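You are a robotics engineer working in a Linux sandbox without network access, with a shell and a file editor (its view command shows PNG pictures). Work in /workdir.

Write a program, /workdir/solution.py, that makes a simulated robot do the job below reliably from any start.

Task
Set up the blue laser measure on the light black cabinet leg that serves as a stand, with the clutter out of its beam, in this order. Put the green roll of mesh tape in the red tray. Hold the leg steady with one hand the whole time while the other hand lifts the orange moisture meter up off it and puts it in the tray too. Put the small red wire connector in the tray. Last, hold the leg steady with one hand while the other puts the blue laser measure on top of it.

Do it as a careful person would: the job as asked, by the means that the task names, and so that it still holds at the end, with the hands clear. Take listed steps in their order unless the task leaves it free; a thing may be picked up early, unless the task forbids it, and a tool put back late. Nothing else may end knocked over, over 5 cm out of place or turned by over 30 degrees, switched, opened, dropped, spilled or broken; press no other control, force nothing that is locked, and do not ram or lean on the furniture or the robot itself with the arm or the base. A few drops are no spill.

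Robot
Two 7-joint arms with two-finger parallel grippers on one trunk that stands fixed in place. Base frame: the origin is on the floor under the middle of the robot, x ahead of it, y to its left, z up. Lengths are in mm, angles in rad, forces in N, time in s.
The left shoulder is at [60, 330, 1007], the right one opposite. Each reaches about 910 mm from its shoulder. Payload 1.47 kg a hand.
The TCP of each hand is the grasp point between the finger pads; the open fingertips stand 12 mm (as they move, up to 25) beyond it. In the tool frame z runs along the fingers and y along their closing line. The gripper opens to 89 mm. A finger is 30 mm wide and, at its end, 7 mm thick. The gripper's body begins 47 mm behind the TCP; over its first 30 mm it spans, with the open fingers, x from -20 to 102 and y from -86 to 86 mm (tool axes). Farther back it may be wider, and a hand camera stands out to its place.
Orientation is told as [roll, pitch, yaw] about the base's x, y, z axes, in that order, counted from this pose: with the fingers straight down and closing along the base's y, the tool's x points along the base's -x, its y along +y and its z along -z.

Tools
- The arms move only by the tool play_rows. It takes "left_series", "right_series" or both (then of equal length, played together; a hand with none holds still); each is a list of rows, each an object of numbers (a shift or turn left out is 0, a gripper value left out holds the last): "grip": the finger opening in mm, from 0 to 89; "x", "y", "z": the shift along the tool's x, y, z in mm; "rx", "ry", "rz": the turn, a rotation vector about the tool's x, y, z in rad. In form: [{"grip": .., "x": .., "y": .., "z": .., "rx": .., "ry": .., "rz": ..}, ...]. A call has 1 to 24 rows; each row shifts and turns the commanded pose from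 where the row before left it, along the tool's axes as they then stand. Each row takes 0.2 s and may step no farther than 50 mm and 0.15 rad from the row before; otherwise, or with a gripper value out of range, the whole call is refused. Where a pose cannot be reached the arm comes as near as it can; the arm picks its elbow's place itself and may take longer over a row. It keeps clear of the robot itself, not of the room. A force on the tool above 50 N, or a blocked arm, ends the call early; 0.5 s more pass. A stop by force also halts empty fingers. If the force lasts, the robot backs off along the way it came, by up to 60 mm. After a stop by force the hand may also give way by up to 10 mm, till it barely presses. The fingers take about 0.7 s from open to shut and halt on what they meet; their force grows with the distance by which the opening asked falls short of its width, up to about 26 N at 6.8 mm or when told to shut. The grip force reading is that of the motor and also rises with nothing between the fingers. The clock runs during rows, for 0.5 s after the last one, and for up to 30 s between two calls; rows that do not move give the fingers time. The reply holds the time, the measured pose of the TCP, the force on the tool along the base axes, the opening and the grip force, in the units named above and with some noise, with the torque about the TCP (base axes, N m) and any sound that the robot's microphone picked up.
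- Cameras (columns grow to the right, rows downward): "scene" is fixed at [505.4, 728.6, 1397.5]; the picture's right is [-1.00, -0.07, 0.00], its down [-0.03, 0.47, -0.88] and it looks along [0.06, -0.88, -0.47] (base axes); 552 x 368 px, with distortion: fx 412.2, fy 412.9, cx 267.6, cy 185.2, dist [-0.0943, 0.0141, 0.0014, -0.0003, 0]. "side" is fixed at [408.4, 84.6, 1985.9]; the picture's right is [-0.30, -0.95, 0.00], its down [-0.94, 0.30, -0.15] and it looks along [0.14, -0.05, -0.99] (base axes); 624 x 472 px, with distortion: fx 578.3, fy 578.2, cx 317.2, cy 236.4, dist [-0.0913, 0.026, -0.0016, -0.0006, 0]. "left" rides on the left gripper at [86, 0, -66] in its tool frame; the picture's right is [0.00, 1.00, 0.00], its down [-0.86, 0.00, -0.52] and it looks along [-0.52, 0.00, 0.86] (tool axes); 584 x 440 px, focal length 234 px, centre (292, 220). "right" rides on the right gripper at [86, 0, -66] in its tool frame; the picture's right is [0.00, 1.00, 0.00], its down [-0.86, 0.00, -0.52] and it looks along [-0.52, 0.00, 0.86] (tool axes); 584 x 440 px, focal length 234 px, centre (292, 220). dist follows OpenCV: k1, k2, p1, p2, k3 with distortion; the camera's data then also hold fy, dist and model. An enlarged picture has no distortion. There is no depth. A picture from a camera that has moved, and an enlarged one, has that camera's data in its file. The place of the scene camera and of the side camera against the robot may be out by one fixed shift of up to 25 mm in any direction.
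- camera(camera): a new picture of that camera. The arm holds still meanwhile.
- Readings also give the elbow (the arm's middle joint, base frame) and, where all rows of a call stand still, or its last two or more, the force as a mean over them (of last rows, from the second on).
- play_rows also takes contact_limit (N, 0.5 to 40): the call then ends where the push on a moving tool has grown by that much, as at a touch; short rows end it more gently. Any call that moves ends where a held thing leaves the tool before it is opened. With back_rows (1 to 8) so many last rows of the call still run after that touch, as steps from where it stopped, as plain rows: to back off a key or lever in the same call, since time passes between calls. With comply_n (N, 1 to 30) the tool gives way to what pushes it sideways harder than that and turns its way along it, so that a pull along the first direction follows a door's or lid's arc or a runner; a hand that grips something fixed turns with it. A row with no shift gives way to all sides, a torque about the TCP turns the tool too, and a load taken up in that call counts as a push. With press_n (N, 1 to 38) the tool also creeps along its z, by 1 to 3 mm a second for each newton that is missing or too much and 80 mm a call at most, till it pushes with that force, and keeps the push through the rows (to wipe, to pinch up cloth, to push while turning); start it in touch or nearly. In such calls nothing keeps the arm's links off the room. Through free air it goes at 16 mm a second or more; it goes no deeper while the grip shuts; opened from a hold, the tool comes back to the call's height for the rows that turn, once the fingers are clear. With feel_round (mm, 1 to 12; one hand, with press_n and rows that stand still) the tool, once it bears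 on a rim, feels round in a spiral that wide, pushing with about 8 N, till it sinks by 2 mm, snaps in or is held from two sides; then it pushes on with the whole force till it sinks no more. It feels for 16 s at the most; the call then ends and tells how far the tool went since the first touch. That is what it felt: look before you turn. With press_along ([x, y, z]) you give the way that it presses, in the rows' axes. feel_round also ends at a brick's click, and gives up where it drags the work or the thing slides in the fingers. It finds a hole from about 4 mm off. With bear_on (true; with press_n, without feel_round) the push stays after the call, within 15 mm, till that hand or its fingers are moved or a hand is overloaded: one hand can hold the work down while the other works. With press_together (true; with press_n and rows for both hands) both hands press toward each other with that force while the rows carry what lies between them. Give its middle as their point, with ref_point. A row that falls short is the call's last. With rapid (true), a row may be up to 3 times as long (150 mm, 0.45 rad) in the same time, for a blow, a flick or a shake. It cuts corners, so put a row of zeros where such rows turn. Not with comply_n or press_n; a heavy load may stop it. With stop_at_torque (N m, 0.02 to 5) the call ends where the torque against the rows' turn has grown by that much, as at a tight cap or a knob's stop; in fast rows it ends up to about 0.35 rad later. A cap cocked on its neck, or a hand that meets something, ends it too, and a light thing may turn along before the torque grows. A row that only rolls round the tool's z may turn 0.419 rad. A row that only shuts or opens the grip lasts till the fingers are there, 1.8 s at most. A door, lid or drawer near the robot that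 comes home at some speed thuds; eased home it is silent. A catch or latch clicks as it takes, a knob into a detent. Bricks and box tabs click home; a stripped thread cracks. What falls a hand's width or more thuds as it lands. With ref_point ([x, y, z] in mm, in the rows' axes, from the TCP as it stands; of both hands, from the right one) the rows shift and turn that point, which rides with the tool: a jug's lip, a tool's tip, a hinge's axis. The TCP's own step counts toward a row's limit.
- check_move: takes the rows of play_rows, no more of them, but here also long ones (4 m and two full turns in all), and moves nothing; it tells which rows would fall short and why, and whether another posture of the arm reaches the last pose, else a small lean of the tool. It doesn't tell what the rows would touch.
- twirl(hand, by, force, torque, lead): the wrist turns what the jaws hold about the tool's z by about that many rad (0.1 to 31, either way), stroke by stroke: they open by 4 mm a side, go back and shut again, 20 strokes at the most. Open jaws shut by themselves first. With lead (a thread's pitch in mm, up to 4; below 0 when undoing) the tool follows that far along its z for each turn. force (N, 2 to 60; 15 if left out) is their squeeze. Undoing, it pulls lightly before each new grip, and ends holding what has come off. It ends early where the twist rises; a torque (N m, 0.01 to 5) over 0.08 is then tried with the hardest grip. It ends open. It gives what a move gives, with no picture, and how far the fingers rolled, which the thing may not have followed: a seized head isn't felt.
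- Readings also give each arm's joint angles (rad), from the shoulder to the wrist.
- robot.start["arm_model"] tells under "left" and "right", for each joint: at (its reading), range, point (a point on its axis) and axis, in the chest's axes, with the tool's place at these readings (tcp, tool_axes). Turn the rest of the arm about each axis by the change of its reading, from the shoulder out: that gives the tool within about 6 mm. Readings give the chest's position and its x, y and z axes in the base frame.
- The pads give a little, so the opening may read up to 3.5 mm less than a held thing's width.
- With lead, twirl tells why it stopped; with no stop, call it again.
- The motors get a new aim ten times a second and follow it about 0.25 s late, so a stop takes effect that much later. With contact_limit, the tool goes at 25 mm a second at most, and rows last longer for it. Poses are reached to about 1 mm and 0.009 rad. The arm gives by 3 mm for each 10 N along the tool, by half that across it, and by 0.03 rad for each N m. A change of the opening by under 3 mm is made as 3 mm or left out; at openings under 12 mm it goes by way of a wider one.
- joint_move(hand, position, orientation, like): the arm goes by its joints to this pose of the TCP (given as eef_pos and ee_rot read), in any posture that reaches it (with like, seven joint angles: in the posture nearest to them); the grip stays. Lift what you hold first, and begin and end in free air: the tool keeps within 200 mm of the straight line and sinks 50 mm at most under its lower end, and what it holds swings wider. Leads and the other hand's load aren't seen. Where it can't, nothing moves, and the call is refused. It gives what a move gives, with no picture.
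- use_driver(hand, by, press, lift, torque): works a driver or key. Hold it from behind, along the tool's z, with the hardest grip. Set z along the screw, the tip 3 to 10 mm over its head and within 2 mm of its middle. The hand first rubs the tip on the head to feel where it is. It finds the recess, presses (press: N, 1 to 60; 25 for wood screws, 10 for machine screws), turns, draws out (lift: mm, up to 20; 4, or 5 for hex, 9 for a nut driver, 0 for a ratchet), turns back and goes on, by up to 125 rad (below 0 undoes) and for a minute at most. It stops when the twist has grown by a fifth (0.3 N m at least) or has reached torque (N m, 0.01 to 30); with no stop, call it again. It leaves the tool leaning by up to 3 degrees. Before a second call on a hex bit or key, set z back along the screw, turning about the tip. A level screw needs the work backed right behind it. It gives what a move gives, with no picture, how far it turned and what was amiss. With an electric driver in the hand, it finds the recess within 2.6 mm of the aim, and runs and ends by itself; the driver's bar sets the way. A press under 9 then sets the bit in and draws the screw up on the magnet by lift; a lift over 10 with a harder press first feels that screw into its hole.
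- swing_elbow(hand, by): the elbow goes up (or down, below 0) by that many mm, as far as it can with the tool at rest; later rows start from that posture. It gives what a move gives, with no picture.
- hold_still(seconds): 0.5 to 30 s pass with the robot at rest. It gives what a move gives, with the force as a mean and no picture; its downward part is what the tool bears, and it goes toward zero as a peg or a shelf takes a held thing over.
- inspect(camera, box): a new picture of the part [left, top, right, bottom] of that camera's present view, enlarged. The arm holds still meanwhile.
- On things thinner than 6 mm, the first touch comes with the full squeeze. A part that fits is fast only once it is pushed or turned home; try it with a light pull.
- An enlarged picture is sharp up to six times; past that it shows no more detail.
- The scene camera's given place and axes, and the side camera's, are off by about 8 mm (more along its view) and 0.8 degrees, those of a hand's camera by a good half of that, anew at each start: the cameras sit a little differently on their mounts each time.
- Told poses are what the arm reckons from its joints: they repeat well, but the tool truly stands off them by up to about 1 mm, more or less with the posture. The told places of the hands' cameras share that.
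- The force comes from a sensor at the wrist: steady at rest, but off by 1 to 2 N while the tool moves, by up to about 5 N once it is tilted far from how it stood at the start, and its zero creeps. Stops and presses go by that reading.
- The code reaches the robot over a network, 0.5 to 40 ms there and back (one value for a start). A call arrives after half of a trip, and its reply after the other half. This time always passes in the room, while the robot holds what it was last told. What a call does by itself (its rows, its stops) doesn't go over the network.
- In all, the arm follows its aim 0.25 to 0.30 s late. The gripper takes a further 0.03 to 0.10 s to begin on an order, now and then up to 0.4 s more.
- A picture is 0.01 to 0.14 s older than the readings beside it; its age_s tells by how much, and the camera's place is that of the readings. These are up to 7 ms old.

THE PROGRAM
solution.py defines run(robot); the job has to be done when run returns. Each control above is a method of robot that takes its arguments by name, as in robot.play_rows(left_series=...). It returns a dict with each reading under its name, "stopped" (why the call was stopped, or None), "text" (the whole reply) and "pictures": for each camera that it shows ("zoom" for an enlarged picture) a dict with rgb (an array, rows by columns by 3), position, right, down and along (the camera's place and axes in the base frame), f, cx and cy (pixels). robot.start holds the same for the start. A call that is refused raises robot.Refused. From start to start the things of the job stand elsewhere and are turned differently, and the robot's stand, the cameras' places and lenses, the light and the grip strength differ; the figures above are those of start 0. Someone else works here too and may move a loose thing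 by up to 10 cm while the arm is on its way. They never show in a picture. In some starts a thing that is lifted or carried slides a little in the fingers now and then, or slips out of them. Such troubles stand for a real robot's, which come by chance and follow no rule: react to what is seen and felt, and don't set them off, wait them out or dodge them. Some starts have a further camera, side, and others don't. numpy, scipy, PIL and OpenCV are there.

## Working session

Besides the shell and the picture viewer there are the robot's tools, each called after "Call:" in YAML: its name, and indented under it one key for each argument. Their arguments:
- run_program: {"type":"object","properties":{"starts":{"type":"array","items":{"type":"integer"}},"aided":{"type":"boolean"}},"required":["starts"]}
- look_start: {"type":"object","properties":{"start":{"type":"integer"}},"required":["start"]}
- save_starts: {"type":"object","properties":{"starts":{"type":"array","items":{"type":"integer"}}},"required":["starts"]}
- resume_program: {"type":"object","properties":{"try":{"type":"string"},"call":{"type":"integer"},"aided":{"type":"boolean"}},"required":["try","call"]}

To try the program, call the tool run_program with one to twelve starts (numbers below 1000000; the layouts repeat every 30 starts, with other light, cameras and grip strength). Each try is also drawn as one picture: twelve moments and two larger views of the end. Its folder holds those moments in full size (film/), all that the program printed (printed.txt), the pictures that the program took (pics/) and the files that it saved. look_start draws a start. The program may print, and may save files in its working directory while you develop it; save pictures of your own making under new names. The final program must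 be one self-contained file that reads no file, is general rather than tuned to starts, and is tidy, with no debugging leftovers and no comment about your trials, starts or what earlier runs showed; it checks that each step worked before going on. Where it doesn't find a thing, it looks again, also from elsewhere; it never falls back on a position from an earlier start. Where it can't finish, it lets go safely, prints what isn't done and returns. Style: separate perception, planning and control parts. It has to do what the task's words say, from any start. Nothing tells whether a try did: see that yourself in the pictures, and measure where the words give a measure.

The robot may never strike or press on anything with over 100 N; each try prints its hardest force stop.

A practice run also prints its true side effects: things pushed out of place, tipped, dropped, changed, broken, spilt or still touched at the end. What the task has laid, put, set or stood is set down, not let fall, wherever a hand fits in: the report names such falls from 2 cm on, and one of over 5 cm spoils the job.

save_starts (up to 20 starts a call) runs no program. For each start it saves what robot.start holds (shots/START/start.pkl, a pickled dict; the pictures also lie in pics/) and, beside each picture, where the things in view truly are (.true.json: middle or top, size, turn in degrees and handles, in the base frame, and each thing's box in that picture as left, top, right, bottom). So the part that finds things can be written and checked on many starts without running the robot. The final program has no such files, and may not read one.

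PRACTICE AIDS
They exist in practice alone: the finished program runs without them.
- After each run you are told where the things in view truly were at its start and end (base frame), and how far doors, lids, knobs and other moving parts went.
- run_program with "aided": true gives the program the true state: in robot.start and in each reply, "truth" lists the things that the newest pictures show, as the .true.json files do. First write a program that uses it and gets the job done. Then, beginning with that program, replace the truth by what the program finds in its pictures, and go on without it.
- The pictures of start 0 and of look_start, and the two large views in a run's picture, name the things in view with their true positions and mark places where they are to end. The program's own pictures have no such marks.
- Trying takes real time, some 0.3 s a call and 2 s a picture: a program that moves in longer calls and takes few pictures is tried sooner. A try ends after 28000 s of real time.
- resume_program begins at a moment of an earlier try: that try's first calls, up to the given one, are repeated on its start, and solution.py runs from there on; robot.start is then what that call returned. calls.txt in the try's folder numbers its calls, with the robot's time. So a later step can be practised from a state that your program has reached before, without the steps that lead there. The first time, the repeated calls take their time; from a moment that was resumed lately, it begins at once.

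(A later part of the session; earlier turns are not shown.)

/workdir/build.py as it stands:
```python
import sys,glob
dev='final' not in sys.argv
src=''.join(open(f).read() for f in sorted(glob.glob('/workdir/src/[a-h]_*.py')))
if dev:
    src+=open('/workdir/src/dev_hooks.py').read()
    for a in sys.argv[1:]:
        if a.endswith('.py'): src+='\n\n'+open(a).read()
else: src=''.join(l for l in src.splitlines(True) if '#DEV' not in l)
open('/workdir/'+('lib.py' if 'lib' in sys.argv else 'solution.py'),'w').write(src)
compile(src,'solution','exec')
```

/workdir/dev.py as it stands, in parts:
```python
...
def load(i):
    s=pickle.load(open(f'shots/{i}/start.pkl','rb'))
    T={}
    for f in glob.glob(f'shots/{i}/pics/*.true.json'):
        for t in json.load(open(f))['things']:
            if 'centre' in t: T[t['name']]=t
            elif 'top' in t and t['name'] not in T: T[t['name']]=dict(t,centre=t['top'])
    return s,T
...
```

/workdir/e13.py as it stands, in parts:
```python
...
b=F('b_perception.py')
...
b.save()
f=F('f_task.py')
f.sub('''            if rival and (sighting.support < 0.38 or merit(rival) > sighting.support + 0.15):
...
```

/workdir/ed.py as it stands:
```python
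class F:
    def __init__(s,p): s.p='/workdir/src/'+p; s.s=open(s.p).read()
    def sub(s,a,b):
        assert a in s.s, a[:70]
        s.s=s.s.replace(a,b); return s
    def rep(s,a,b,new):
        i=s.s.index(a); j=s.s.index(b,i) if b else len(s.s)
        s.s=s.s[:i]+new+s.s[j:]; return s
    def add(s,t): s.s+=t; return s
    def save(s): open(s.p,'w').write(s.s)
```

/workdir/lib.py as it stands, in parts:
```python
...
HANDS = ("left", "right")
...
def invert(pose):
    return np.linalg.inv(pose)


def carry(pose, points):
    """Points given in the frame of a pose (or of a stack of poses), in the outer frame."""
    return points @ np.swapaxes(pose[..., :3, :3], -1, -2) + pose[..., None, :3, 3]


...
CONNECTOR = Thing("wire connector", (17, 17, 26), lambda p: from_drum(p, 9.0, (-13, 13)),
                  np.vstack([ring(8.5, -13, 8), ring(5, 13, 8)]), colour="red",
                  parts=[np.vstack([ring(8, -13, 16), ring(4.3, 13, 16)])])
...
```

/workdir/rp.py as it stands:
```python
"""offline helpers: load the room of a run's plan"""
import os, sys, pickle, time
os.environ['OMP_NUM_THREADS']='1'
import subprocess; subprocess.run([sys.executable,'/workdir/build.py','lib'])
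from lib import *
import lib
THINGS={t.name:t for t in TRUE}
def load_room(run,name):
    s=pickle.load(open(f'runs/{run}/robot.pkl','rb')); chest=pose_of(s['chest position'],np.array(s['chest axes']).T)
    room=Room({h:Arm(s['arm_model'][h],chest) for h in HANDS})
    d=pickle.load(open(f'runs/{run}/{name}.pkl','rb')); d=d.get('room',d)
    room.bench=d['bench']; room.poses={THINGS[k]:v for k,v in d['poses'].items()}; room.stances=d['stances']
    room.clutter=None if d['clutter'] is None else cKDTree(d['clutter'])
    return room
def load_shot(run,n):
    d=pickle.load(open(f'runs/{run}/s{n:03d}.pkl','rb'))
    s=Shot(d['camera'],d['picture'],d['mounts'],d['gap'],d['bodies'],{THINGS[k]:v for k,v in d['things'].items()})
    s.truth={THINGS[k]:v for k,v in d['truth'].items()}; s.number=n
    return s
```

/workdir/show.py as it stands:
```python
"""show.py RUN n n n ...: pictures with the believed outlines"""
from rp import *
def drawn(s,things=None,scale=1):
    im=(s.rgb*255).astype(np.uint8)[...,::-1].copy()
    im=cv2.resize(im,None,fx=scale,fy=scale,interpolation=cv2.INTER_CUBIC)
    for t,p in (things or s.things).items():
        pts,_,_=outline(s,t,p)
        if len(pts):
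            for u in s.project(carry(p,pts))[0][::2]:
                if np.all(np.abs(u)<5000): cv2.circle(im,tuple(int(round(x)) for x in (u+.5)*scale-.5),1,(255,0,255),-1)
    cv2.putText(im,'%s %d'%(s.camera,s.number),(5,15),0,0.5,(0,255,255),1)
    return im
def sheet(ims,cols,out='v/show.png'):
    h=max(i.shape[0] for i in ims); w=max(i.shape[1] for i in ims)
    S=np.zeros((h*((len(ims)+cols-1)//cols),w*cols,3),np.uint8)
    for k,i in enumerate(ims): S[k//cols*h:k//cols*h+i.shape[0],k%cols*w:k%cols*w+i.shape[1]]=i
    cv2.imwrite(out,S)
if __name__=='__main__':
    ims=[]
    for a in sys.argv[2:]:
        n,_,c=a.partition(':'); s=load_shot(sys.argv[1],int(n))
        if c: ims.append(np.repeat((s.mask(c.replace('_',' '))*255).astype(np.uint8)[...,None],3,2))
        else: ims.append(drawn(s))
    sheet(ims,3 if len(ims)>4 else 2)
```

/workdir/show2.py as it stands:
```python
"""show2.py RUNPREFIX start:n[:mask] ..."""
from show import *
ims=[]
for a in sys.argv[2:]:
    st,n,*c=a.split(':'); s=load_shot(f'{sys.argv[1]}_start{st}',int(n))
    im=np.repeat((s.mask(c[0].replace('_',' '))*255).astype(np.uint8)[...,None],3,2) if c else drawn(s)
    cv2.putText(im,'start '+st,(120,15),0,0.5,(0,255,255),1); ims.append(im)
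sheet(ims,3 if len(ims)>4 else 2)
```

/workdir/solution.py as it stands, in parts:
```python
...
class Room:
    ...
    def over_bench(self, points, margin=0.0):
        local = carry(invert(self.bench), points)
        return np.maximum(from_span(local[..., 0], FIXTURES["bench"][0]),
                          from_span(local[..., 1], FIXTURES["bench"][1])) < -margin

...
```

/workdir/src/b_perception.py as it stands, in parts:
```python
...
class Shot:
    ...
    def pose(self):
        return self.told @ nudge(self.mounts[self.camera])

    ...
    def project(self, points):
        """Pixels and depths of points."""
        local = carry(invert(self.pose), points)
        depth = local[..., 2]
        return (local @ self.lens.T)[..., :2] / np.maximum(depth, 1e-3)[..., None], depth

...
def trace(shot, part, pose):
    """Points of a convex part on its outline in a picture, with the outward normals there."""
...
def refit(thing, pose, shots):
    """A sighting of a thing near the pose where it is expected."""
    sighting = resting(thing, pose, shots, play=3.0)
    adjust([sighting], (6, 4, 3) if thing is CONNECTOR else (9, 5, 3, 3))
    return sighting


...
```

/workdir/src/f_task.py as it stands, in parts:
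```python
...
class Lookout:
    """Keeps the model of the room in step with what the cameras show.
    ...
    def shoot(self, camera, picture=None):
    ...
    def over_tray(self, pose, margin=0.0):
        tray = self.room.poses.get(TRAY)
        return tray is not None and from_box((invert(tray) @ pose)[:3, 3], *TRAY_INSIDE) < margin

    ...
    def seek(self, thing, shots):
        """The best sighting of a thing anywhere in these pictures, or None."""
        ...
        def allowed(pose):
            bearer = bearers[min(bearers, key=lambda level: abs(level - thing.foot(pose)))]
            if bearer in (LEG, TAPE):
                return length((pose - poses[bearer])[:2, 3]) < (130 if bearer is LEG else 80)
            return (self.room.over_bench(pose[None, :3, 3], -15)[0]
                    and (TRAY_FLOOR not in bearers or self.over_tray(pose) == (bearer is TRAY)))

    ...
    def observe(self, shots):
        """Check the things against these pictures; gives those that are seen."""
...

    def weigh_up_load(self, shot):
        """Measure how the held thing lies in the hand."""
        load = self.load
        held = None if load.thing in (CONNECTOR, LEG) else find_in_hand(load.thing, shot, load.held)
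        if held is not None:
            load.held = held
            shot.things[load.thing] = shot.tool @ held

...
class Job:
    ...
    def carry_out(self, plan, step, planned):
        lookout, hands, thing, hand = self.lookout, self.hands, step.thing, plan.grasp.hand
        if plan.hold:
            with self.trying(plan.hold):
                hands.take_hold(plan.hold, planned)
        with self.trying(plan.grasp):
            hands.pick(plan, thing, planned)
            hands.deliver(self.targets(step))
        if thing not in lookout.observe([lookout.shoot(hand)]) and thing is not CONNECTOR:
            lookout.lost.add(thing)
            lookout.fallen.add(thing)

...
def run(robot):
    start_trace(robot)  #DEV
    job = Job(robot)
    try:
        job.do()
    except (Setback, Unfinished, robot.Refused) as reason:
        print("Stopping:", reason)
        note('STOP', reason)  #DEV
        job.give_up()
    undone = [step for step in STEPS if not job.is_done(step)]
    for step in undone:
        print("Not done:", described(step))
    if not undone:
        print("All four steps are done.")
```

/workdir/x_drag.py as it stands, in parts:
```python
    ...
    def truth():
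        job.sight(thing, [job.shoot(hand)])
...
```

View /workdir/v/c168.png

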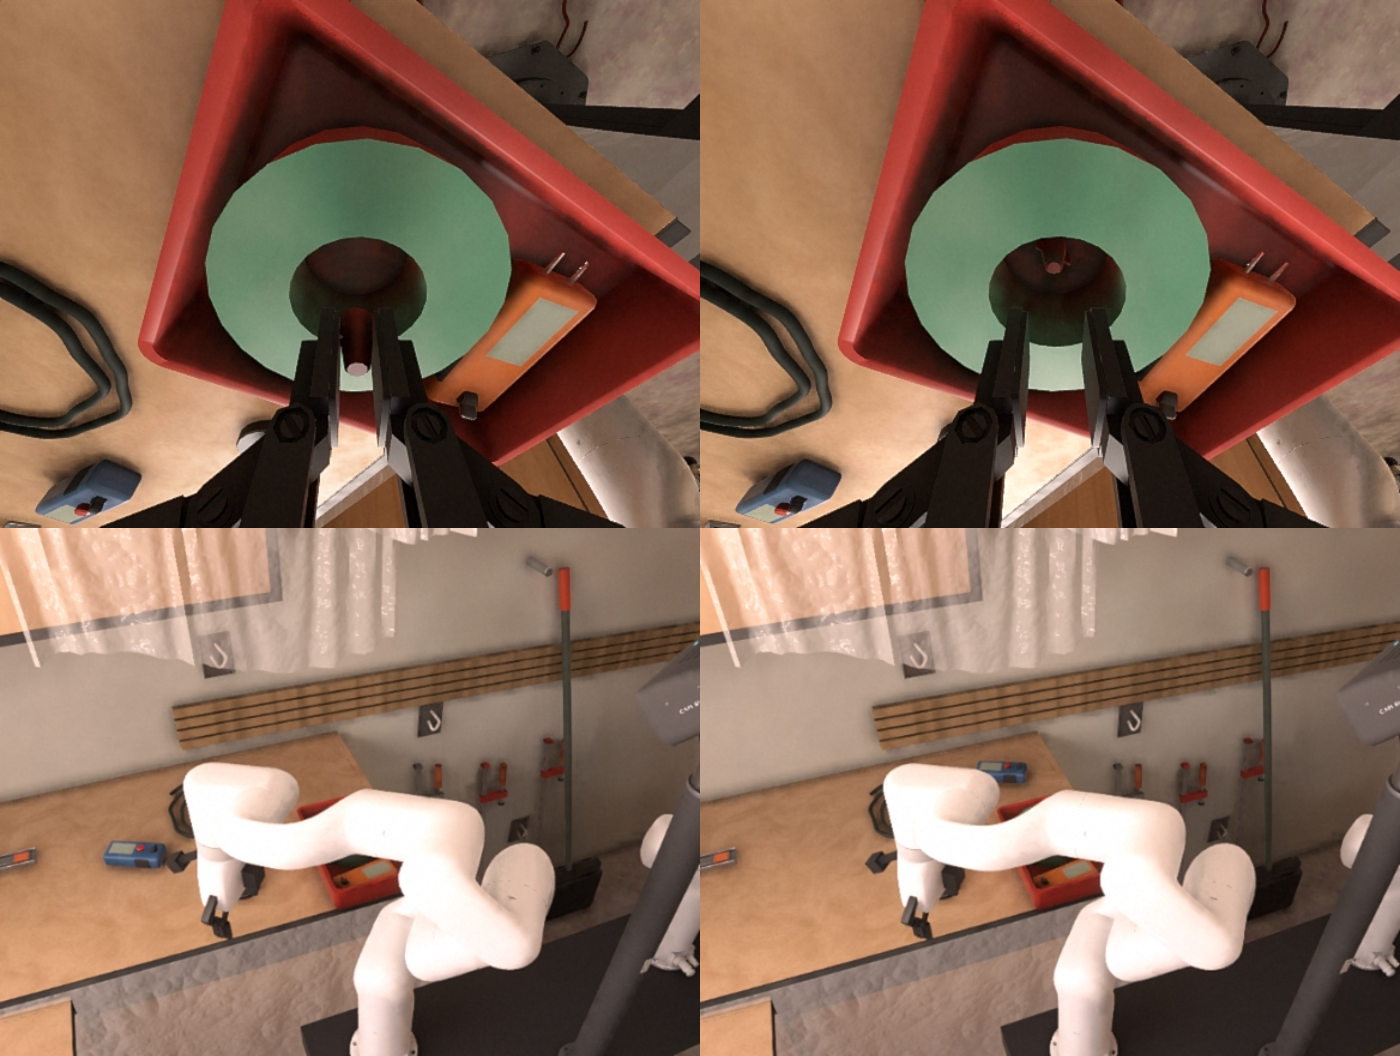

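```bash
cd /workdir && cat > q40.py <<'EOF'
"""the picture after the connector's release: is it seen there, is anything taken for it elsewhere?"""
from rp import *
import glob,re
for d in sorted(glob.glob('runs/03[0-6]_*')+glob.glob('runs/02[6-9]_*')):
    run=d.split('/')[1]
    fs=sorted(glob.glob(d+'/s[0-9]*.pkl')); prev=None; hit=None
    for f in fs:
        x=pickle.load(open(f,'rb'))
        if prev=='wire connector' and x.get('load') is None and x['camera'] in HANDS and 'wire connector' in x['things']:
            hit=int(f[-7:-4])
        prev=x.get('load')
    if hit is None: continue
    try:
        s=load_shot(run,hit); room=load_room(run,'s%03d'%hit)
    except Exception as e: print(run,'skip',e); continue
    lo=Lookout.__new__(Lookout); lo.room=room; lo.fallen=set(); lo.lost=set(); lo.doubts={}
    p=room.poses[CONNECTOR]
    if not lo.over_tray(p): continue
    fit=refit(CONNECTOR,p,[s]); a=lo.seek(CONNECTOR,[s]); lo.fallen={CONNECTOR}; b=lo.seek(CONNECTOR,[s])
    t=s.truth.get(CONNECTOR)
    print(run,hit,'fit %.2f view %.2f'%(fit.support,fit.in_view),'true',None if t is None else (t-p)[:3,3].round(),'| else',a and (a.pose[:3,3].round(),round(a.support,2)),b and (b.pose[:3,3].round(),round(b.support,2)),flush=True)
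EOF
python q40.py > o40.txt 2>&1; wc -l o40.txt; grep -v "else None None" o40.txt | head -20; awk '{print $4, $6}' o40.txt | sort -n | awk 'NR%4==1' | tr '\n' ';'
```

```text
84 o40.txt
027_start31 45 fit 0.68 view 1.00 true [ 1. -2.  0.] | else None (array([ 485., -315.,  898.]), np.float64(0.46))
035_start137 40 fit 0.85 view 1.00 true [-1.  1.  0.] | else (array([ 466., -365.,  903.]), np.float64(0.61)) (array([ 466., -365.,  903.]), np.float64(0.61))
0.00 1.00;0.13 1.00;0.17 1.00;0.22 1.00;0.26 1.00;0.35 1.00;0.39 1.00;0.43 1.00;0.50 1.00;0.57 1.00;0.58 1.00;0.62 0.58;0.65 1.00;0.68 1.00;0.70 1.00;0.74 1.00;0.76 1.00;0.76 1.00;0.83 0.85;0.86 1.00;0.90 1.00;
```

```bash
cd /workdir && cat > q41.py <<'EOF'
from rp import *
out=[]
for run,n,p in (('035_start137',40,(466,-365,903)),('027_start31',45,(485,-315,898))):
    s=load_shot(run,n); im=(s.rgb*255).astype(np.uint8)[...,::-1].copy()
    px=s.project(np.array([p],float))[0][0]; cv2.circle(im,tuple(int(v) for v in px),16,(255,255,0),1)
    print(carry(invert(s.bench),np.array([p],float)))
    out.append(cv2.resize(im,None,fx=1.3,fy=1.3))
cv2.imwrite('v/fp.png',np.hstack(out))
EOF
python q41.py
```

```text
Traceback (most recent call last):
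ValueError: not enough values to unpack (expected 2, got 0)

During handling of the above exception, another exception occurred:

Traceback (most recent call last):
  File "/workdir/q41.py", line 6, in <module>
    print(carry(invert(s.bench),np.array([p],float)))
                ~~~~~~^^^^^^^^^
  File "/workdir/lib.py", line 57, in invert
    return np.linalg.inv(pose)
           ~~~~~~~~~~~~~^^^^^^
numpy.linalg.LinAlgError: 0-dimensional array given. Array must be at least two-dimensional
```

View /workdir/v/fp.png

```text
The path /workdir/v/fp.png does not exist. Please provide a valid path.
```

```bash
cd /workdir && sed -i 's/invert(s.bench)/invert(load_room(run,"s%03d"%n).bench)/' q41.py && python q41.py
```

```text
[[ 10.4 307.1  13. ]]
[[  8.2 335.5   8. ]]
```

View /workdir/v/fp.png

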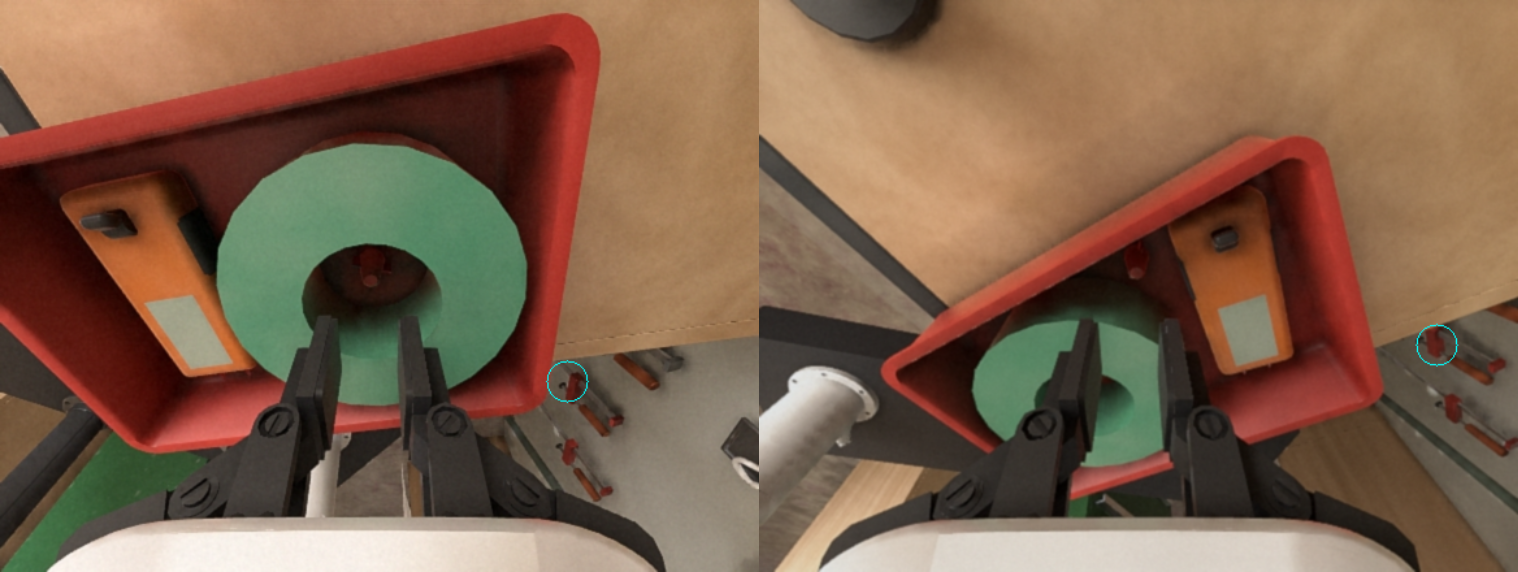

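```bash
cd /workdir && cp -r src src_bak4 && cat > e14.py <<'EOF'
from ed import F
f=F('f_task.py')
f.sub('''            return (self.room.over_bench(pose[None, :3, 3], -15)[0]
''','''            return (self.room.over_bench(pose[None, :3, 3], 5 if thing is CONNECTOR else -15)[0]
''')
f.sub('''    def weigh_up_load(self, shot):''','''    def confirms(self, thing, shot):
        """Whether a picture bears out that a thing lies where it was set down."""
        seen, pose = self.observe([shot]), self.room.poses[thing]
        if thing is not CONNECTOR or not self.over_tray(pose):
            return thing in seen
        if refit(thing, pose, [shot]).support > 0.42:
            return True
        # Red on red may not show; then it will do that it doesn't lie beside the tray.
        stray = self.seek(thing, [shot])
        return stray is None or not self.over_tray(stray.pose, margin=40)

    def weigh_up_load(self, shot):''')
f.sub('''        if thing not in lookout.observe([lookout.shoot(hand)]) and thing is not CONNECTOR:
''','''        if not lookout.confirms(thing, lookout.shoot(hand)):
''')
f.save()
EOF
python e14.py && sed -i "s/print(run,hit,'fit/print(run,hit,lo.confirms(CONNECTOR,s),'fit/; s/lo.fallen={CONNECTOR}; b=lo.seek(CONNECTOR,\[s\])/lo.fallen={CONNECTOR}; b=lo.seek(CONNECTOR,[s])/" q40.py && python q40.py > o40.txt 2>&1; wc -l o40.txt; grep -v "else None None" o40.txt | head; awk '{print $3}' o40.txt | sort | uniq -c
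cat > q42.py <<'EOF'
"""static checks of the final file: names that are never used, imports"""
import ast,collections,re
src=open('solution.py').read(); t=ast.parse(src)
words=collections.Counter(re.findall(r'[A-Za-z_]\w*',src))
for n in ast.walk(t):
    names=[]
    if isinstance(n,(ast.FunctionDef,ast.ClassDef)): names=[n.name]
    elif isinstance(n,ast.Name) and isinstance(n.ctx,ast.Store): names=[n.id]
    elif isinstance(n,ast.Attribute) and isinstance(n.ctx,ast.Store): names=[n.attr]
    elif isinstance(n,(ast.Import,ast.ImportFrom)): names=[a.asname or a.name for a in n.names]
    elif isinstance(n,ast.arg): names=[n.arg]
    for x in names:
        if words[x]<2: print('once',x,n.lineno)
for f in ast.walk(t):
    if isinstance(f,ast.FunctionDef):
        st={n.id for n in ast.walk(f) if isinstance(n,ast.Name) and isinstance(n.ctx,ast.Store)}|{a.arg for a in f.args.args}
        ld={n.id for n in ast.walk(f) if isinstance(n,ast.Name) and isinstance(n.ctx,ast.Load)}
        u=st-ld-{'_','self'}
        if u: print('unused in',f.name,u)
EOF
python build.py final; python q42.py; awk 'length($0)>100' solution.py; grep -n "#" solution.py | grep -v "# ====\|# ----" | cut -c1-130
```

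```text
84 o40.txt
     84 True
once run 2846
22:# Geometry: poses, and the shapes of the hand and of the things
268:# Fixed parts of the workplace, as boxes in the frame of the bench's free front corner.
283:# How things can rest. A device may lie on a side, or tilted on its keys; the laser also stands.
367:# Perception
370:# Ranges of hue (degrees), saturation and value.
885:# Planning
1023:# Clearances are measured up to this much; hands keep this much more from each other.
1693:    # The fingers pass above the switch of a device, should it fall out from between them.
1702:    # In a slanting pinch the tape may swing into line with the fingers, and so hang lower.
1971:# Control
2060:            # A thing that turns between the closing fingers ends the call as if it had left them.
2077:# The task
2263:        # Red on red may not show; then it will do that it doesn't lie beside the tray.
2407:        # On a device this is the full force, yet the fingers can't shut on its keys if it slips.
2564:# A plan that costs more than fair is worth bringing the thing nearer first.
2654:            # It fell at the tray and is nowhere outside it; red on red doesn't show.
```

```bash
cd /workdir && cat > e15.py <<'EOF'
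from ed import F
f=F('f_task.py')
f.sub("then it will do that it doesn't lie beside the tray.","then it is enough that it doesn't lie beside the tray.")
f.sub('''    except (Setback, Unfinished, robot.Refused) as reason:
''','''    except Exception as reason:  # Whatever the reason, the hands have to let go safely.
''')
f.save()
EOF
python e15.py && python build.py && sed -n '/def take_hold/,/def pick/p' src/f_task.py
```

```text
    def take_hold(self, hold, planned):
        moved = self.approach(hold, hold.way_in, LEG, planned)
        hold.way_out.tools = moved @ hold.way_out.tools
        gap = self.driver.squeeze(hold.hand, hold.width)
        if abs(gap - hold.width) > 9:
            self.driver.let_go(hold.hand, hold.opening)
            raise Setback("the fingers missed the leg")
        self.hold = hold

    def release_hold(self):
        hold, self.hold = self.hold, None
        if hold:
            self.driver.let_go(hold.hand, hold.opening)
            self.back_out(hold.hand)
            self.lookout.observe([self.lookout.shoot(hold.hand)])
            self.park(hold.hand)

    def pick(self, plan, thing, planned):
```

Call:
run_program:
  starts: [173,175]
  aided: true

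```text
start 173: the program ran to its end; ended at 358 s after 207 calls; force stops 0; side effects: none; picture: runs/039_start173/film.png
truly, at the start (base frame, mm): mesh tape middle [740.0, -213.0, 915.0], turned -103.0 degrees; punch list tray top [551.0, 15.0, 894.0], turned -45.0 degrees; cabinet leg middle [728.0, 192.0, 940.0], turned -135.0 degrees; moisture meter middle [722.0, 186.0, 1004.0], turned -135.0 degrees; wire connector middle [658.0, 91.0, 903.0], turned 9.0 degrees; laser measure middle [795.0, 346.0, 905.0], turned 139.0 degrees; punch list tray middle [551.0, 15.0, 920.0], turned -45.0 degrees
truly, at the end (base frame, mm): mesh tape middle [587.0, -14.0, 919.0], turned -8.0 degrees; punch list tray top [551.0, 15.0, 894.0], turned -45.0 degrees; cabinet leg middle [728.0, 192.0, 940.0], turned -139.0 degrees; moisture meter middle [502.0, 62.0, 908.0], turned -135.0 degrees; wire connector middle [588.0, -12.0, 907.0], turned 56.0 degrees; laser measure middle [728.0, 191.0, 1005.0], turned 19.0 degrees
truly, parts that move: moisture meter power switch turns from 0 (shut) to 50 (open) degrees: -0 at the start, -0 to -0 on the way, -0 at the end; laser measure measure key slides from 0 (shut) to 4 (open) mm: -0 at the start, -0 to -0 on the way, -0 at the end; laser measure power switch turns from 0 (shut) to 50 (open) degrees: 0 at the start, 0 to 0 on the way, -0 at the end
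Trying again to put the laser measure on the cabinet leg: the laser measure slipped out of the fingers
All four steps are done.

start 175: the program ran to its end; ended at 405 s after 231 calls; force stops 0; side effects: none; picture: runs/039_start175/film.png
truly, at the start (base frame, mm): mesh tape middle [952.0, -179.0, 915.0], turned 104.0 degrees; punch list tray top [703.0, -160.0, 894.0], turned 167.0 degrees; cabinet leg middle [756.0, 100.0, 940.0], turned -90.0 degrees; moisture meter middle [756.0, 92.0, 1004.0], turned -90.0 degrees; wire connector middle [624.0, 205.0, 903.0], turned 45.0 degrees; laser measure middle [888.0, 290.0, 905.0], turned -101.0 degrees; moisture meter power switch middle [756.0, 150.0, 1025.0], turned to -0.0 degrees (shut 0.0, open 50.0)
truly, at the end (base frame, mm): mesh tape middle [659.0, -150.0, 919.0], turned 144.0 degrees; cabinet leg middle [757.0, 99.0, 940.0], turned -89.0 degrees; moisture meter middle [781.0, -175.0, 908.0], turned -110.0 degrees; wire connector middle [665.0, -152.0, 907.0], turned 69.0 degrees; laser measure middle [757.0, 99.0, 1005.0], turned 100.0 degrees
truly, parts that move: moisture meter power switch turns from 0 (shut) to 50 (open) degrees: -0 at the start, -0 to -0 on the way, -0 at the end; laser measure measure key slides from 0 (shut) to 4 (open) mm: -0 at the start, -0 to -0 on the way, -0 at the end; laser measure power switch turns from 0 (shut) to 50 (open) degrees: 0 at the start, 0 to 0 on the way, -0 at the end
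Trying again to put the moisture meter in the red tray: the fingers missed the moisture meter
All four steps are done.
```

```bash
cd /workdir && sed -n '/===== moisture/,/===== wire/p' runs/039_start175/trace.txt | grep -v "fit tray\|fit tape\|fit measure\|fit connector" | cut -c1-220 | head -70; ls runs/038_start173/pics | grep png | tr '\n' ' '
```

```text
137.9|  22 ===== moisture meter
137.9|  22       fit meter s33,s34 [ 755.2  100.8 1004. ] -90 up 1 sup 0.82 view 1.00 moved 0.26 err [-0.8  1.3 -0. ]
137.9|  22       fit leg s33,s34 [756.2 100.7 940. ] 0 up 1 sup 1.00 view 0.58 moved 1.06 err [0.2 0.7 0. ]
137.9|  24 PLAN 7 r 6.1(g3.3 t43 x54 o28|d2.0 sh0 cl3) hold 0.7 spare 49 slope 11
140.9|  24   > l play_ 1 [ 221.8  533.8 1057.1] F [ 0.   0.  -0.1] g 78.10   
144.0|  24   > l joint 0 [ 738.7  201.1 1032.6] F [-0.2 -0.2 -0.2] g 78.10  dq 0.01  
144.0|  24       fit meter l35 [ 756.2   99.5 1004. ] -90 up 1 sup 0.87 view 1.00 moved 1.41 err [ 0.2 -0.  -0. ]
144.0|  24       fit leg l35 [755.3 100.6 940. ] 0 up 1 sup 1.00 view 0.16 moved 1.61 err [-0.7  0.6  0. ]
147.6|  24   > l play_ 10 [739.2 201.2 956.3] F [-0.1 -0.4 -0.1] g 78.10   
147.6|  24       fit meter l36 [ 756.1   98.7 1004. ] -90 up 1 sup 0.88 view 1.00 moved 0.73 err [ 0.1 -0.8 -0. ]
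147.6|  24       fit leg l36 [756.3  99.8 940. ] 0 up 1 sup 0.47 view 0.44 moved 1.95 err [ 0.3 -0.2  0. ]
150.1|  24   > l play_ 6 [746.9 158.3 949.3] F [-0.1 -0.4 -0.1] g 78.10   
150.1|  24       fit meter l37 [ 755.8   99.7 1004. ] -90 up 1 sup 0.85 view 1.00 moved 0.42 err [-0.2  0.2 -0. ]
150.1|  24       fit leg l37 [756.  101.8 940. ] 0 up 1 sup 0.58 view 0.18 moved 0.44 err [0.  1.8 0. ]
152.5|  24   > l play_ 6 [753.7 114.5 940.9] F [ 0.  -0.4 -0.2] g 78.10   
155.1|  24   > l play_ 9 [753.6 114.5 941.2] F [ 0.2 -0.5 -0.2] g 35.50   
156.1|  24   > r play_ 1 [ 222.3 -534.1 1055.5] F [ 0.2 -0.2  0.2] g 82.90   
158.5|  24   > r joint 0 [ 734.8  -23.7 1051.1] F [2.1 1.2 0.5] g 82.90  dq 0.04  
158.5|  24       fit meter r39 [ 755.6   99.9 1004. ] -89 up 1 sup 0.94 view 0.53 moved 0.73 err [-1.4  0.4 -0. ]
161.0|  24   > r play_ 6 [ 748.3   16.7 1050.6] F [1.7 1.3 0.1] g 82.90   
161.0|  24       fit meter r40 [ 755.6   99.9 1004. ] -89 up 1 sup 0.99 view 0.53 moved 0.06 err [-1.4  0.4 -0. ]
163.5|  24   > r play_ 6 [ 756.7   47.7 1018.5] F [1.9 1.5 0.2] g 82.90   
163.5|  24       fit meter r41 [ 755.7   99.4 1004. ] -90 up 1 sup 1.00 view 0.63 moved 0.45 err [-1.3 -0.1 -0. ]
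166.4|  24   > r play_ 9 [ 756.3   47.8 1018.6] F [1.5 0.9 2.2] g 61.00   
166.4|  24 gripped moisture meter 61.00 55
169.0|  24   > r play_ 6 [ 756.4   47.3 1018.1] F [1.9 1.3 0.2] g 83.20   
169.0|  24 SETBACK the fingers missed the moisture meter
171.6|  24   > r play_ 10 [ 743.7   -5.  1076.7] F [2.2 1.3 0.3] g 83.20   
173.6|  24   > r joint 0 [ 691.2   59.8 1128.2] F [ 1.4  0.1 -1.6] g 83.20  dq 0.02  
174.6|  24   > r play_ 1 [ 691.2   59.8 1127.9] F [ 1.3  0.2 -1.6] g 88.80   
174.6|  25       spot meter r42 [ 761.   103.8 1004. ] -93 up 1 sup 0.97 view 0.70 moved 6.84 err [-0.4  1.3 -0. ]
174.6|  25       spot tray r42 none
174.6|  25       fit meter r42 [ 761.   103.8 1004. ] -93 up 1 sup 0.96 view 0.70 moved 0.01 err [-0.4  1.3 -0. ]
176.3|  25   > r joint 0 [ 573.5  -89.  1170.1] F [ 0.9 -0.2 -1.2] g 88.80  dq 0.13  
178.2|  25   > r joint 0 [ 220.3 -534.  1057.3] F [ 0.  -0.1  0.1] g 88.80  dq 0.02  
178.2|  25       fit meter s43,s44 [ 760.9  103.6 1004. ] -94 up 1 sup 0.82 view 0.72 moved 0.18 err [-0.4  1.1 -0. ]
178.2|  26 PLAN 8 r 5.1(g2.5 t52 x42 o28|d2.6 sh0 cl6) None
180.4|  26   > r play_ 1 [ 221.2 -533.7 1057.3] F [0.1 0.1 0.1] g 82.90   
183.5|  26   > r joint 0 [ 737.7   -5.  1073. ] F [2.3 0.9 0.3] g 82.90  dq 0.01  
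183.5|  26       fit meter r45 [ 761.1  103.2 1004. ] -93 up 1 sup 0.87 view 0.65 moved 0.53 err [-0.3 -0.2 -0. ]
186.1|  26   > r play_ 6 [ 748.8   29.6 1044.9] F [2.1 0.9 0.4] g 82.90   
186.1|  26       fit meter r46 [ 761.   103.5 1004. ] -93 up 1 sup 0.96 view 0.63 moved 0.27 err [-0.4  1.  -0. ]
189.3|  26   > r play_ 6 [ 758.7   64.2 1017.6] F [2.4 1.  0.1] g 82.90   
189.3|  26       fit meter r47 [ 761.   102.8 1004. ] -93 up 1 sup 1.00 view 0.63 moved 0.72 err [-0.4  0.3 -0. ]
192.2|  26   > r play_ 9 [ 759.    64.  1017.5] F [2.1 1.2 0.1] g 55.10   
192.2|  26 gripped moisture meter 55.10 55
192.9|  26   > r play_ 1 [ 756.8   63.5 1018.3] F [ 2.3  1.  -1.6] g 55.10   
194.7|  26   > r play_ 6 [ 733.2   47.5 1028.1] F [ 2.2  1.2 -1.5] g 55.10   
194.7|  26 in hand moisture meter 0.99 0.50 True [-1.8 -0.3 -0.2] [ 0.5 -0.5 -0.4] s48 err [-0.1 -0.3 -0.7]
194.7|  27 delivery 2.55 short 0 cl 6.37 [ 782.8 -171.   908. ]
194.7|  27 in hand moisture meter 0.99 0.50 True [-0.  -0.1  0.1] [ 0.1 -0.  -0. ] s49 err [-0.1 -0.1 -0.9]
197.4|  27   > r play_ 8 [ 750.9  -79.5 1027.8] F [ 2.1  1.2 -1.6] g 55.10   
197.4|  27 in hand moisture meter 0.93 0.77 True [-0.  -0.2  0.2] [0.4 0.1 0.2] s50 err [-1.2 -0.1 -1.4]
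199.9|  27   > r play_ 8 [ 769.2 -207.6 1008.7] F [ 2.   1.  -1.6] g 55.10   
199.9|  27 in hand moisture meter 0.93 0.79 True [ 0.   0.1 -0.1] [-0.1 -0.3  0.2] s51 err [-0.   0.  -1.9]
199.9|  27       fit leg r51 [755.2 104.2 940. ] 0 up 1 sup 0.85 view 0.26 moved 2.67 err [-1.8  4.2  0. ]
200.7|  27   > r play_ 1 [ 768.9 -207.1 1009.5] F [ 1.9  1.1 -1.6] g 55.10   
204.1|  27   > r play_ 14 [ 769.3 -208.4  943.6] F [ 1.9  0.9 -1.5] g 55.10   
206.0|  27   > r play_ 7 [ 769.  -207.8  938.4] F [ 2.1  1.2 -0.9] g 55.10  stopped in row 7 (right hand): the force on the tool changed by as much as was asked; the commanded pose now l 
206.0|  27 set down True [-0.1 -0.  -0.1]
207.6|  27   > r play_ 3 [ 769.2 -208.3  938.5] F [ 1.8  1.1 -0.3] g 62.90   
209.9|  27   > r play_ 9 [ 752.2 -252.4  990.3] F [ 2.   1.  -0.4] g 62.90   
209.9|  27       fit meter r52 [ 783.4 -167.9  908. ] -110 up 1 sup 0.94 view 1.00 moved 3.19 err [-0.1  0.1 -0. ]
212.4|  27   > r joint 0 [ 220.8 -533.6 1057.1] F [ 0.2 -0.1  0. ] g 62.90  dq 0.03  
213.4|  27   > r play_ 1 [ 221.1 -533.6 1057. ] F [ 0.2 -0.2  0.1] g 88.80   
216.0|  27   > l play_ 6 [753.9 114.4 941.2] F [-0.2 -0.4 -0.4] g 77.70   
218.6|  27   > l play_ 10 [740.8 191.8 956.7] F [-0.1 -0.3 -0.6] g 77.70   
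218.6|  27       fit leg l53 [757.  99. 940.] 0 up 1 sup 0.50 view 1.00 moved 2.83 err [-0. -1.  0.]
218.6|  27       spot leg l53 [757.6  94.4 940. ] 0 up 1 sup 0.89 view 1.00 moved 7.49 err [ 0.6 -5.6  0. ]
218.6|  27       fit meter l53 [ 784.  -168.4  908. ] -110 up 1 sup 0.68 view 0.38 moved 0.81 err [ 0.4 -0.5 -0. ]
000_left.png 000_right.png 000_scene.png 000_side.png 004_scene.png 005_side.png 007_left.png 009_left.png 014_right.png 017_right.png 022_scene.png 023_side.png 025_left.png 031_left.png 034_left.png 036_left.png 044_scene.png 045_side.png 050_right.png 052_right.png 055_right.png 058_right.png 060_right.png 063_right.png 065_right.png 072_right.png 077_scene.png 078_side.png 082_left.png 084_left.png 086_left.png 089_left.png 096_right.png 098_right.png 103_scene.png 104_side.png 108_right.png 111_right.png 113_right.png 116_right.png 117_right.png 119_right.png 122_right.png 128_right.png 134_left.png 137_scene.png 138_side.png 142_left.png 144_left.png 147_left.png 150_left.png 152_left.png 154_left.png 156_left.png 162_left.png 165_scene.png 166_side.png 170_left.png 172_left.png 174_left.png 177_left.png 180_left.png 182_left.png 184_left.png 193_left.png 195_scene.png 196_side.png 199_left.png 201_left.png 203_left.png 205_left.png 211_right.png 213_right.png 215_right.png 220_right.png 222_right.png 224_right.png 226_right.png 233_right.png 241_left.png 
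```

```bash
cd /workdir && grep -h "gripped moisture\|gripped laser" runs/0[23]*/trace.txt | awk '{print $(NF-1), $NF}' | awk '{d=$1-$2; k=int(d+0.5+100)-100; c[k]++} END{for(k in c) print k, c[k]}' | sort -n | tr '\n' ';'; echo; grep "gripped moisture\|gripped laser" runs/0[23]*/trace.txt | awk '$(NF-1)-$NF>2' ; cat > q43.py <<'EOF'
"""skew of the device grasps in runs"""
import glob,re
for f in sorted(glob.glob('runs/0[23]*/trace.txt')):
    tr=open(f).read()
    for m in re.finditer(r'PLAN (\d+) ([lr]) ([\d.]+)\(g([\d.]+) t(\d+) x(\d+)(?:(?!PLAN).)*?gripped (moisture meter|laser measure) ([\d.]+) (\d+)',tr,re.S):
        if float(m[4])>2.6: print(f.split('/')[1],m.groups())
EOF
python q43.py; python show2.py 039 175:41 175:42 175:47 175:48
```

```text
-55 1;0 271;1 3;3 1;6 1;
runs/032_start145/trace.txt:156.1|  25 gripped moisture meter 58.20 55
runs/039_start175/trace.txt:166.4|  24 gripped moisture meter 61.00 55
032_start115 ('5', 'r', '6.0', '2.9', '60', '42', 'moisture meter', '55.20', '55')
032_start145 ('5', 'r', '5.4', '2.9', '52', '52', 'moisture meter', '58.20', '55')
032_start145 ('6', 'r', '4.6', '2.8', '43', '54', 'moisture meter', '55.00', '55')
036_start175 ('7', 'r', '6.3', '2.8', '52', '44', 'moisture meter', '55.10', '55')
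039_start175 ('7', 'r', '6.1', '3.3', '43', '54', 'moisture meter', '61.00', '55')
```

View /workdir/v/show.png

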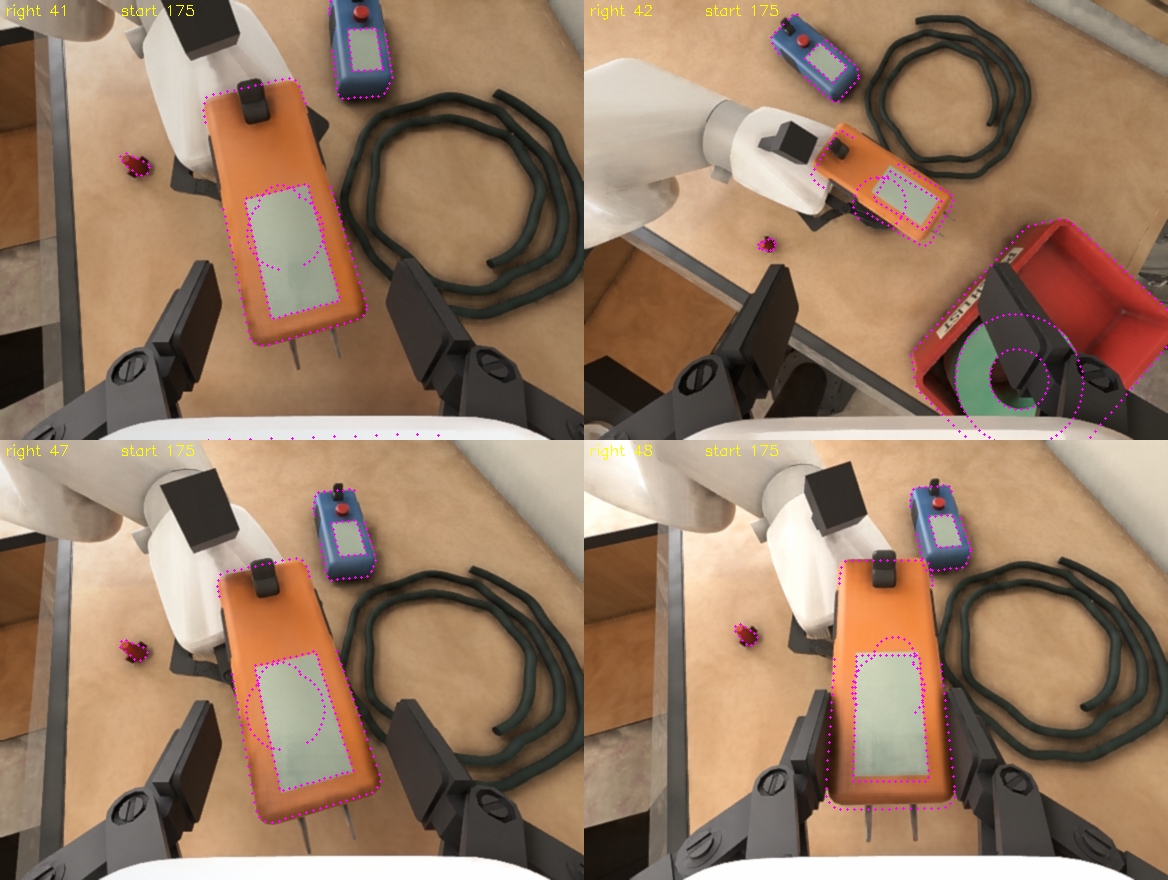

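```bash
cd /workdir && grep -n "163.5\|166.4\|169.0" runs/039_start175/calls.txt; cat > solution.py <<'EOF'
def run(robot):
    def show(tag, r):
        print(tag, r['clock'], r['right_finger_gap'], r['right_gripper_force'], r['right_wrist_force'], r['right_ft_torque'], r['stopped'])
    show('start', robot.start)
    robot.camera(camera='right')
    show('hold', robot.hold_still(seconds=1))
    show('again', robot.play_rows(right_series=[{'grip': 41}]))
    show('shut', robot.play_rows(right_series=[{'grip': 0}]))
    robot.camera(camera='right')
    show('open a bit', robot.play_rows(right_series=[{'grip': 64}]))
    show('again', robot.play_rows(right_series=[{'grip': g} for g in (61, 58, 55, 52, 41)]))
    robot.camera(camera='right')
EOF
```

```text
101:101 163.5 s play_rows
102:102 163.5 s camera
103:103 166.4 s play_rows
104:104 169.0 s play_rows
```

Call:
resume_program:
  try: "039_start175"
  call: 103
  aided: true

```text
start 175: the program ran to its end; ended at 173 s after 8 calls; force stops 0; side effects: leg is still touched; moisture is still touched; picture: runs/040_start175/film.png
truly, at the start (base frame, mm): mesh tape middle [952.0, -179.0, 915.0], turned 104.0 degrees; punch list tray top [703.0, -160.0, 894.0], turned 167.0 degrees; cabinet leg middle [756.0, 100.0, 940.0], turned -90.0 degrees; moisture meter middle [756.0, 92.0, 1004.0], turned -90.0 degrees; wire connector middle [624.0, 205.0, 903.0], turned 45.0 degrees; laser measure middle [888.0, 290.0, 905.0], turned -101.0 degrees; moisture meter power switch middle [756.0, 150.0, 1025.0], turned to -0.0 degrees (shut 0.0, open 50.0)
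truly, at the end (base frame, mm): mesh tape middle [659.0, -150.0, 919.0], turned 144.0 degrees; punch list tray top [703.0, -160.0, 894.0], turned 167.0 degrees; cabinet leg middle [757.0, 100.0, 940.0], turned -89.0 degrees; moisture meter middle [762.0, 96.0, 1004.0], turned -94.0 degrees; wire connector middle [624.0, 205.0, 903.0], turned 45.0 degrees; laser measure middle [888.0, 290.0, 905.0], turned -101.0 degrees; moisture meter power switch middle [765.0, 153.0, 1025.0], turned to -0.0 degrees (shut 0.0, open 50.0); green cord middle [953.0, 94.0, 894.0]; laser measure measure key middle [891.0, 306.0, 924.0], slid to -0.0 (shut 0.0, open 4.0); punch list tray middle [703.0, -160.0, 920.0], turned 167.0 degrees; laser measure power switch middle [897.0, 337.0, 927.0], turned to 0.0 degrees (shut 0.0, open 50.0)
truly, parts that move: moisture meter power switch turns from 0 (shut) to 50 (open) degrees: -0 at the start, -0 to -0 on the way, -0 at the end; laser measure measure key slides from 0 (shut) to 4 (open) mm: -0 at the start, -0 to -0 on the way, -0 at the end; laser measure power switch turns from 0 (shut) to 50 (open) degrees: 0 at the start, 0 to 0 on the way, 0 at the end
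start 166.3 60.7 26.7 [1.6, 1.0, 0.2] [-0.16, 0.2, 0.18] None
hold 167.9 60.7 26.6 [1.8, 1.1, 0.1] [-0.17, 0.21, 0.2] None
again 168.7 60.7 26.5 [1.6, 1.0, 0.3] [-0.17, 0.19, 0.17] None
shut 169.4 60.7 26.5 [1.9, 1.2, 0.1] [-0.15, 0.22, 0.2] None
open a bit 170.8 64.0 0.0 [2.0, 1.1, 0.3] [-0.16, 0.21, 0.17] None
again 172.5 60.7 27.1 [1.5, 0.7, 0.2] [-0.13, 0.18, 0.17] None
```

```bash
cd /workdir && cp solution.py x_skew.py; python build.py final
```

```text
(no output)
```

```bash
cd /workdir && ls runs/040_start175/pics | grep png; python - <<'EOF'
import cv2,glob,numpy as np
fs=sorted(glob.glob('runs/040_start175/pics/*right.png'))[-2:]
cv2.imwrite('v/skew.png',np.hstack([cv2.resize(cv2.imread(f),None,fx=1.3,fy=1.3) for f in fs]))
EOF
```

```text
128_right.png
132_right.png
136_right.png
```

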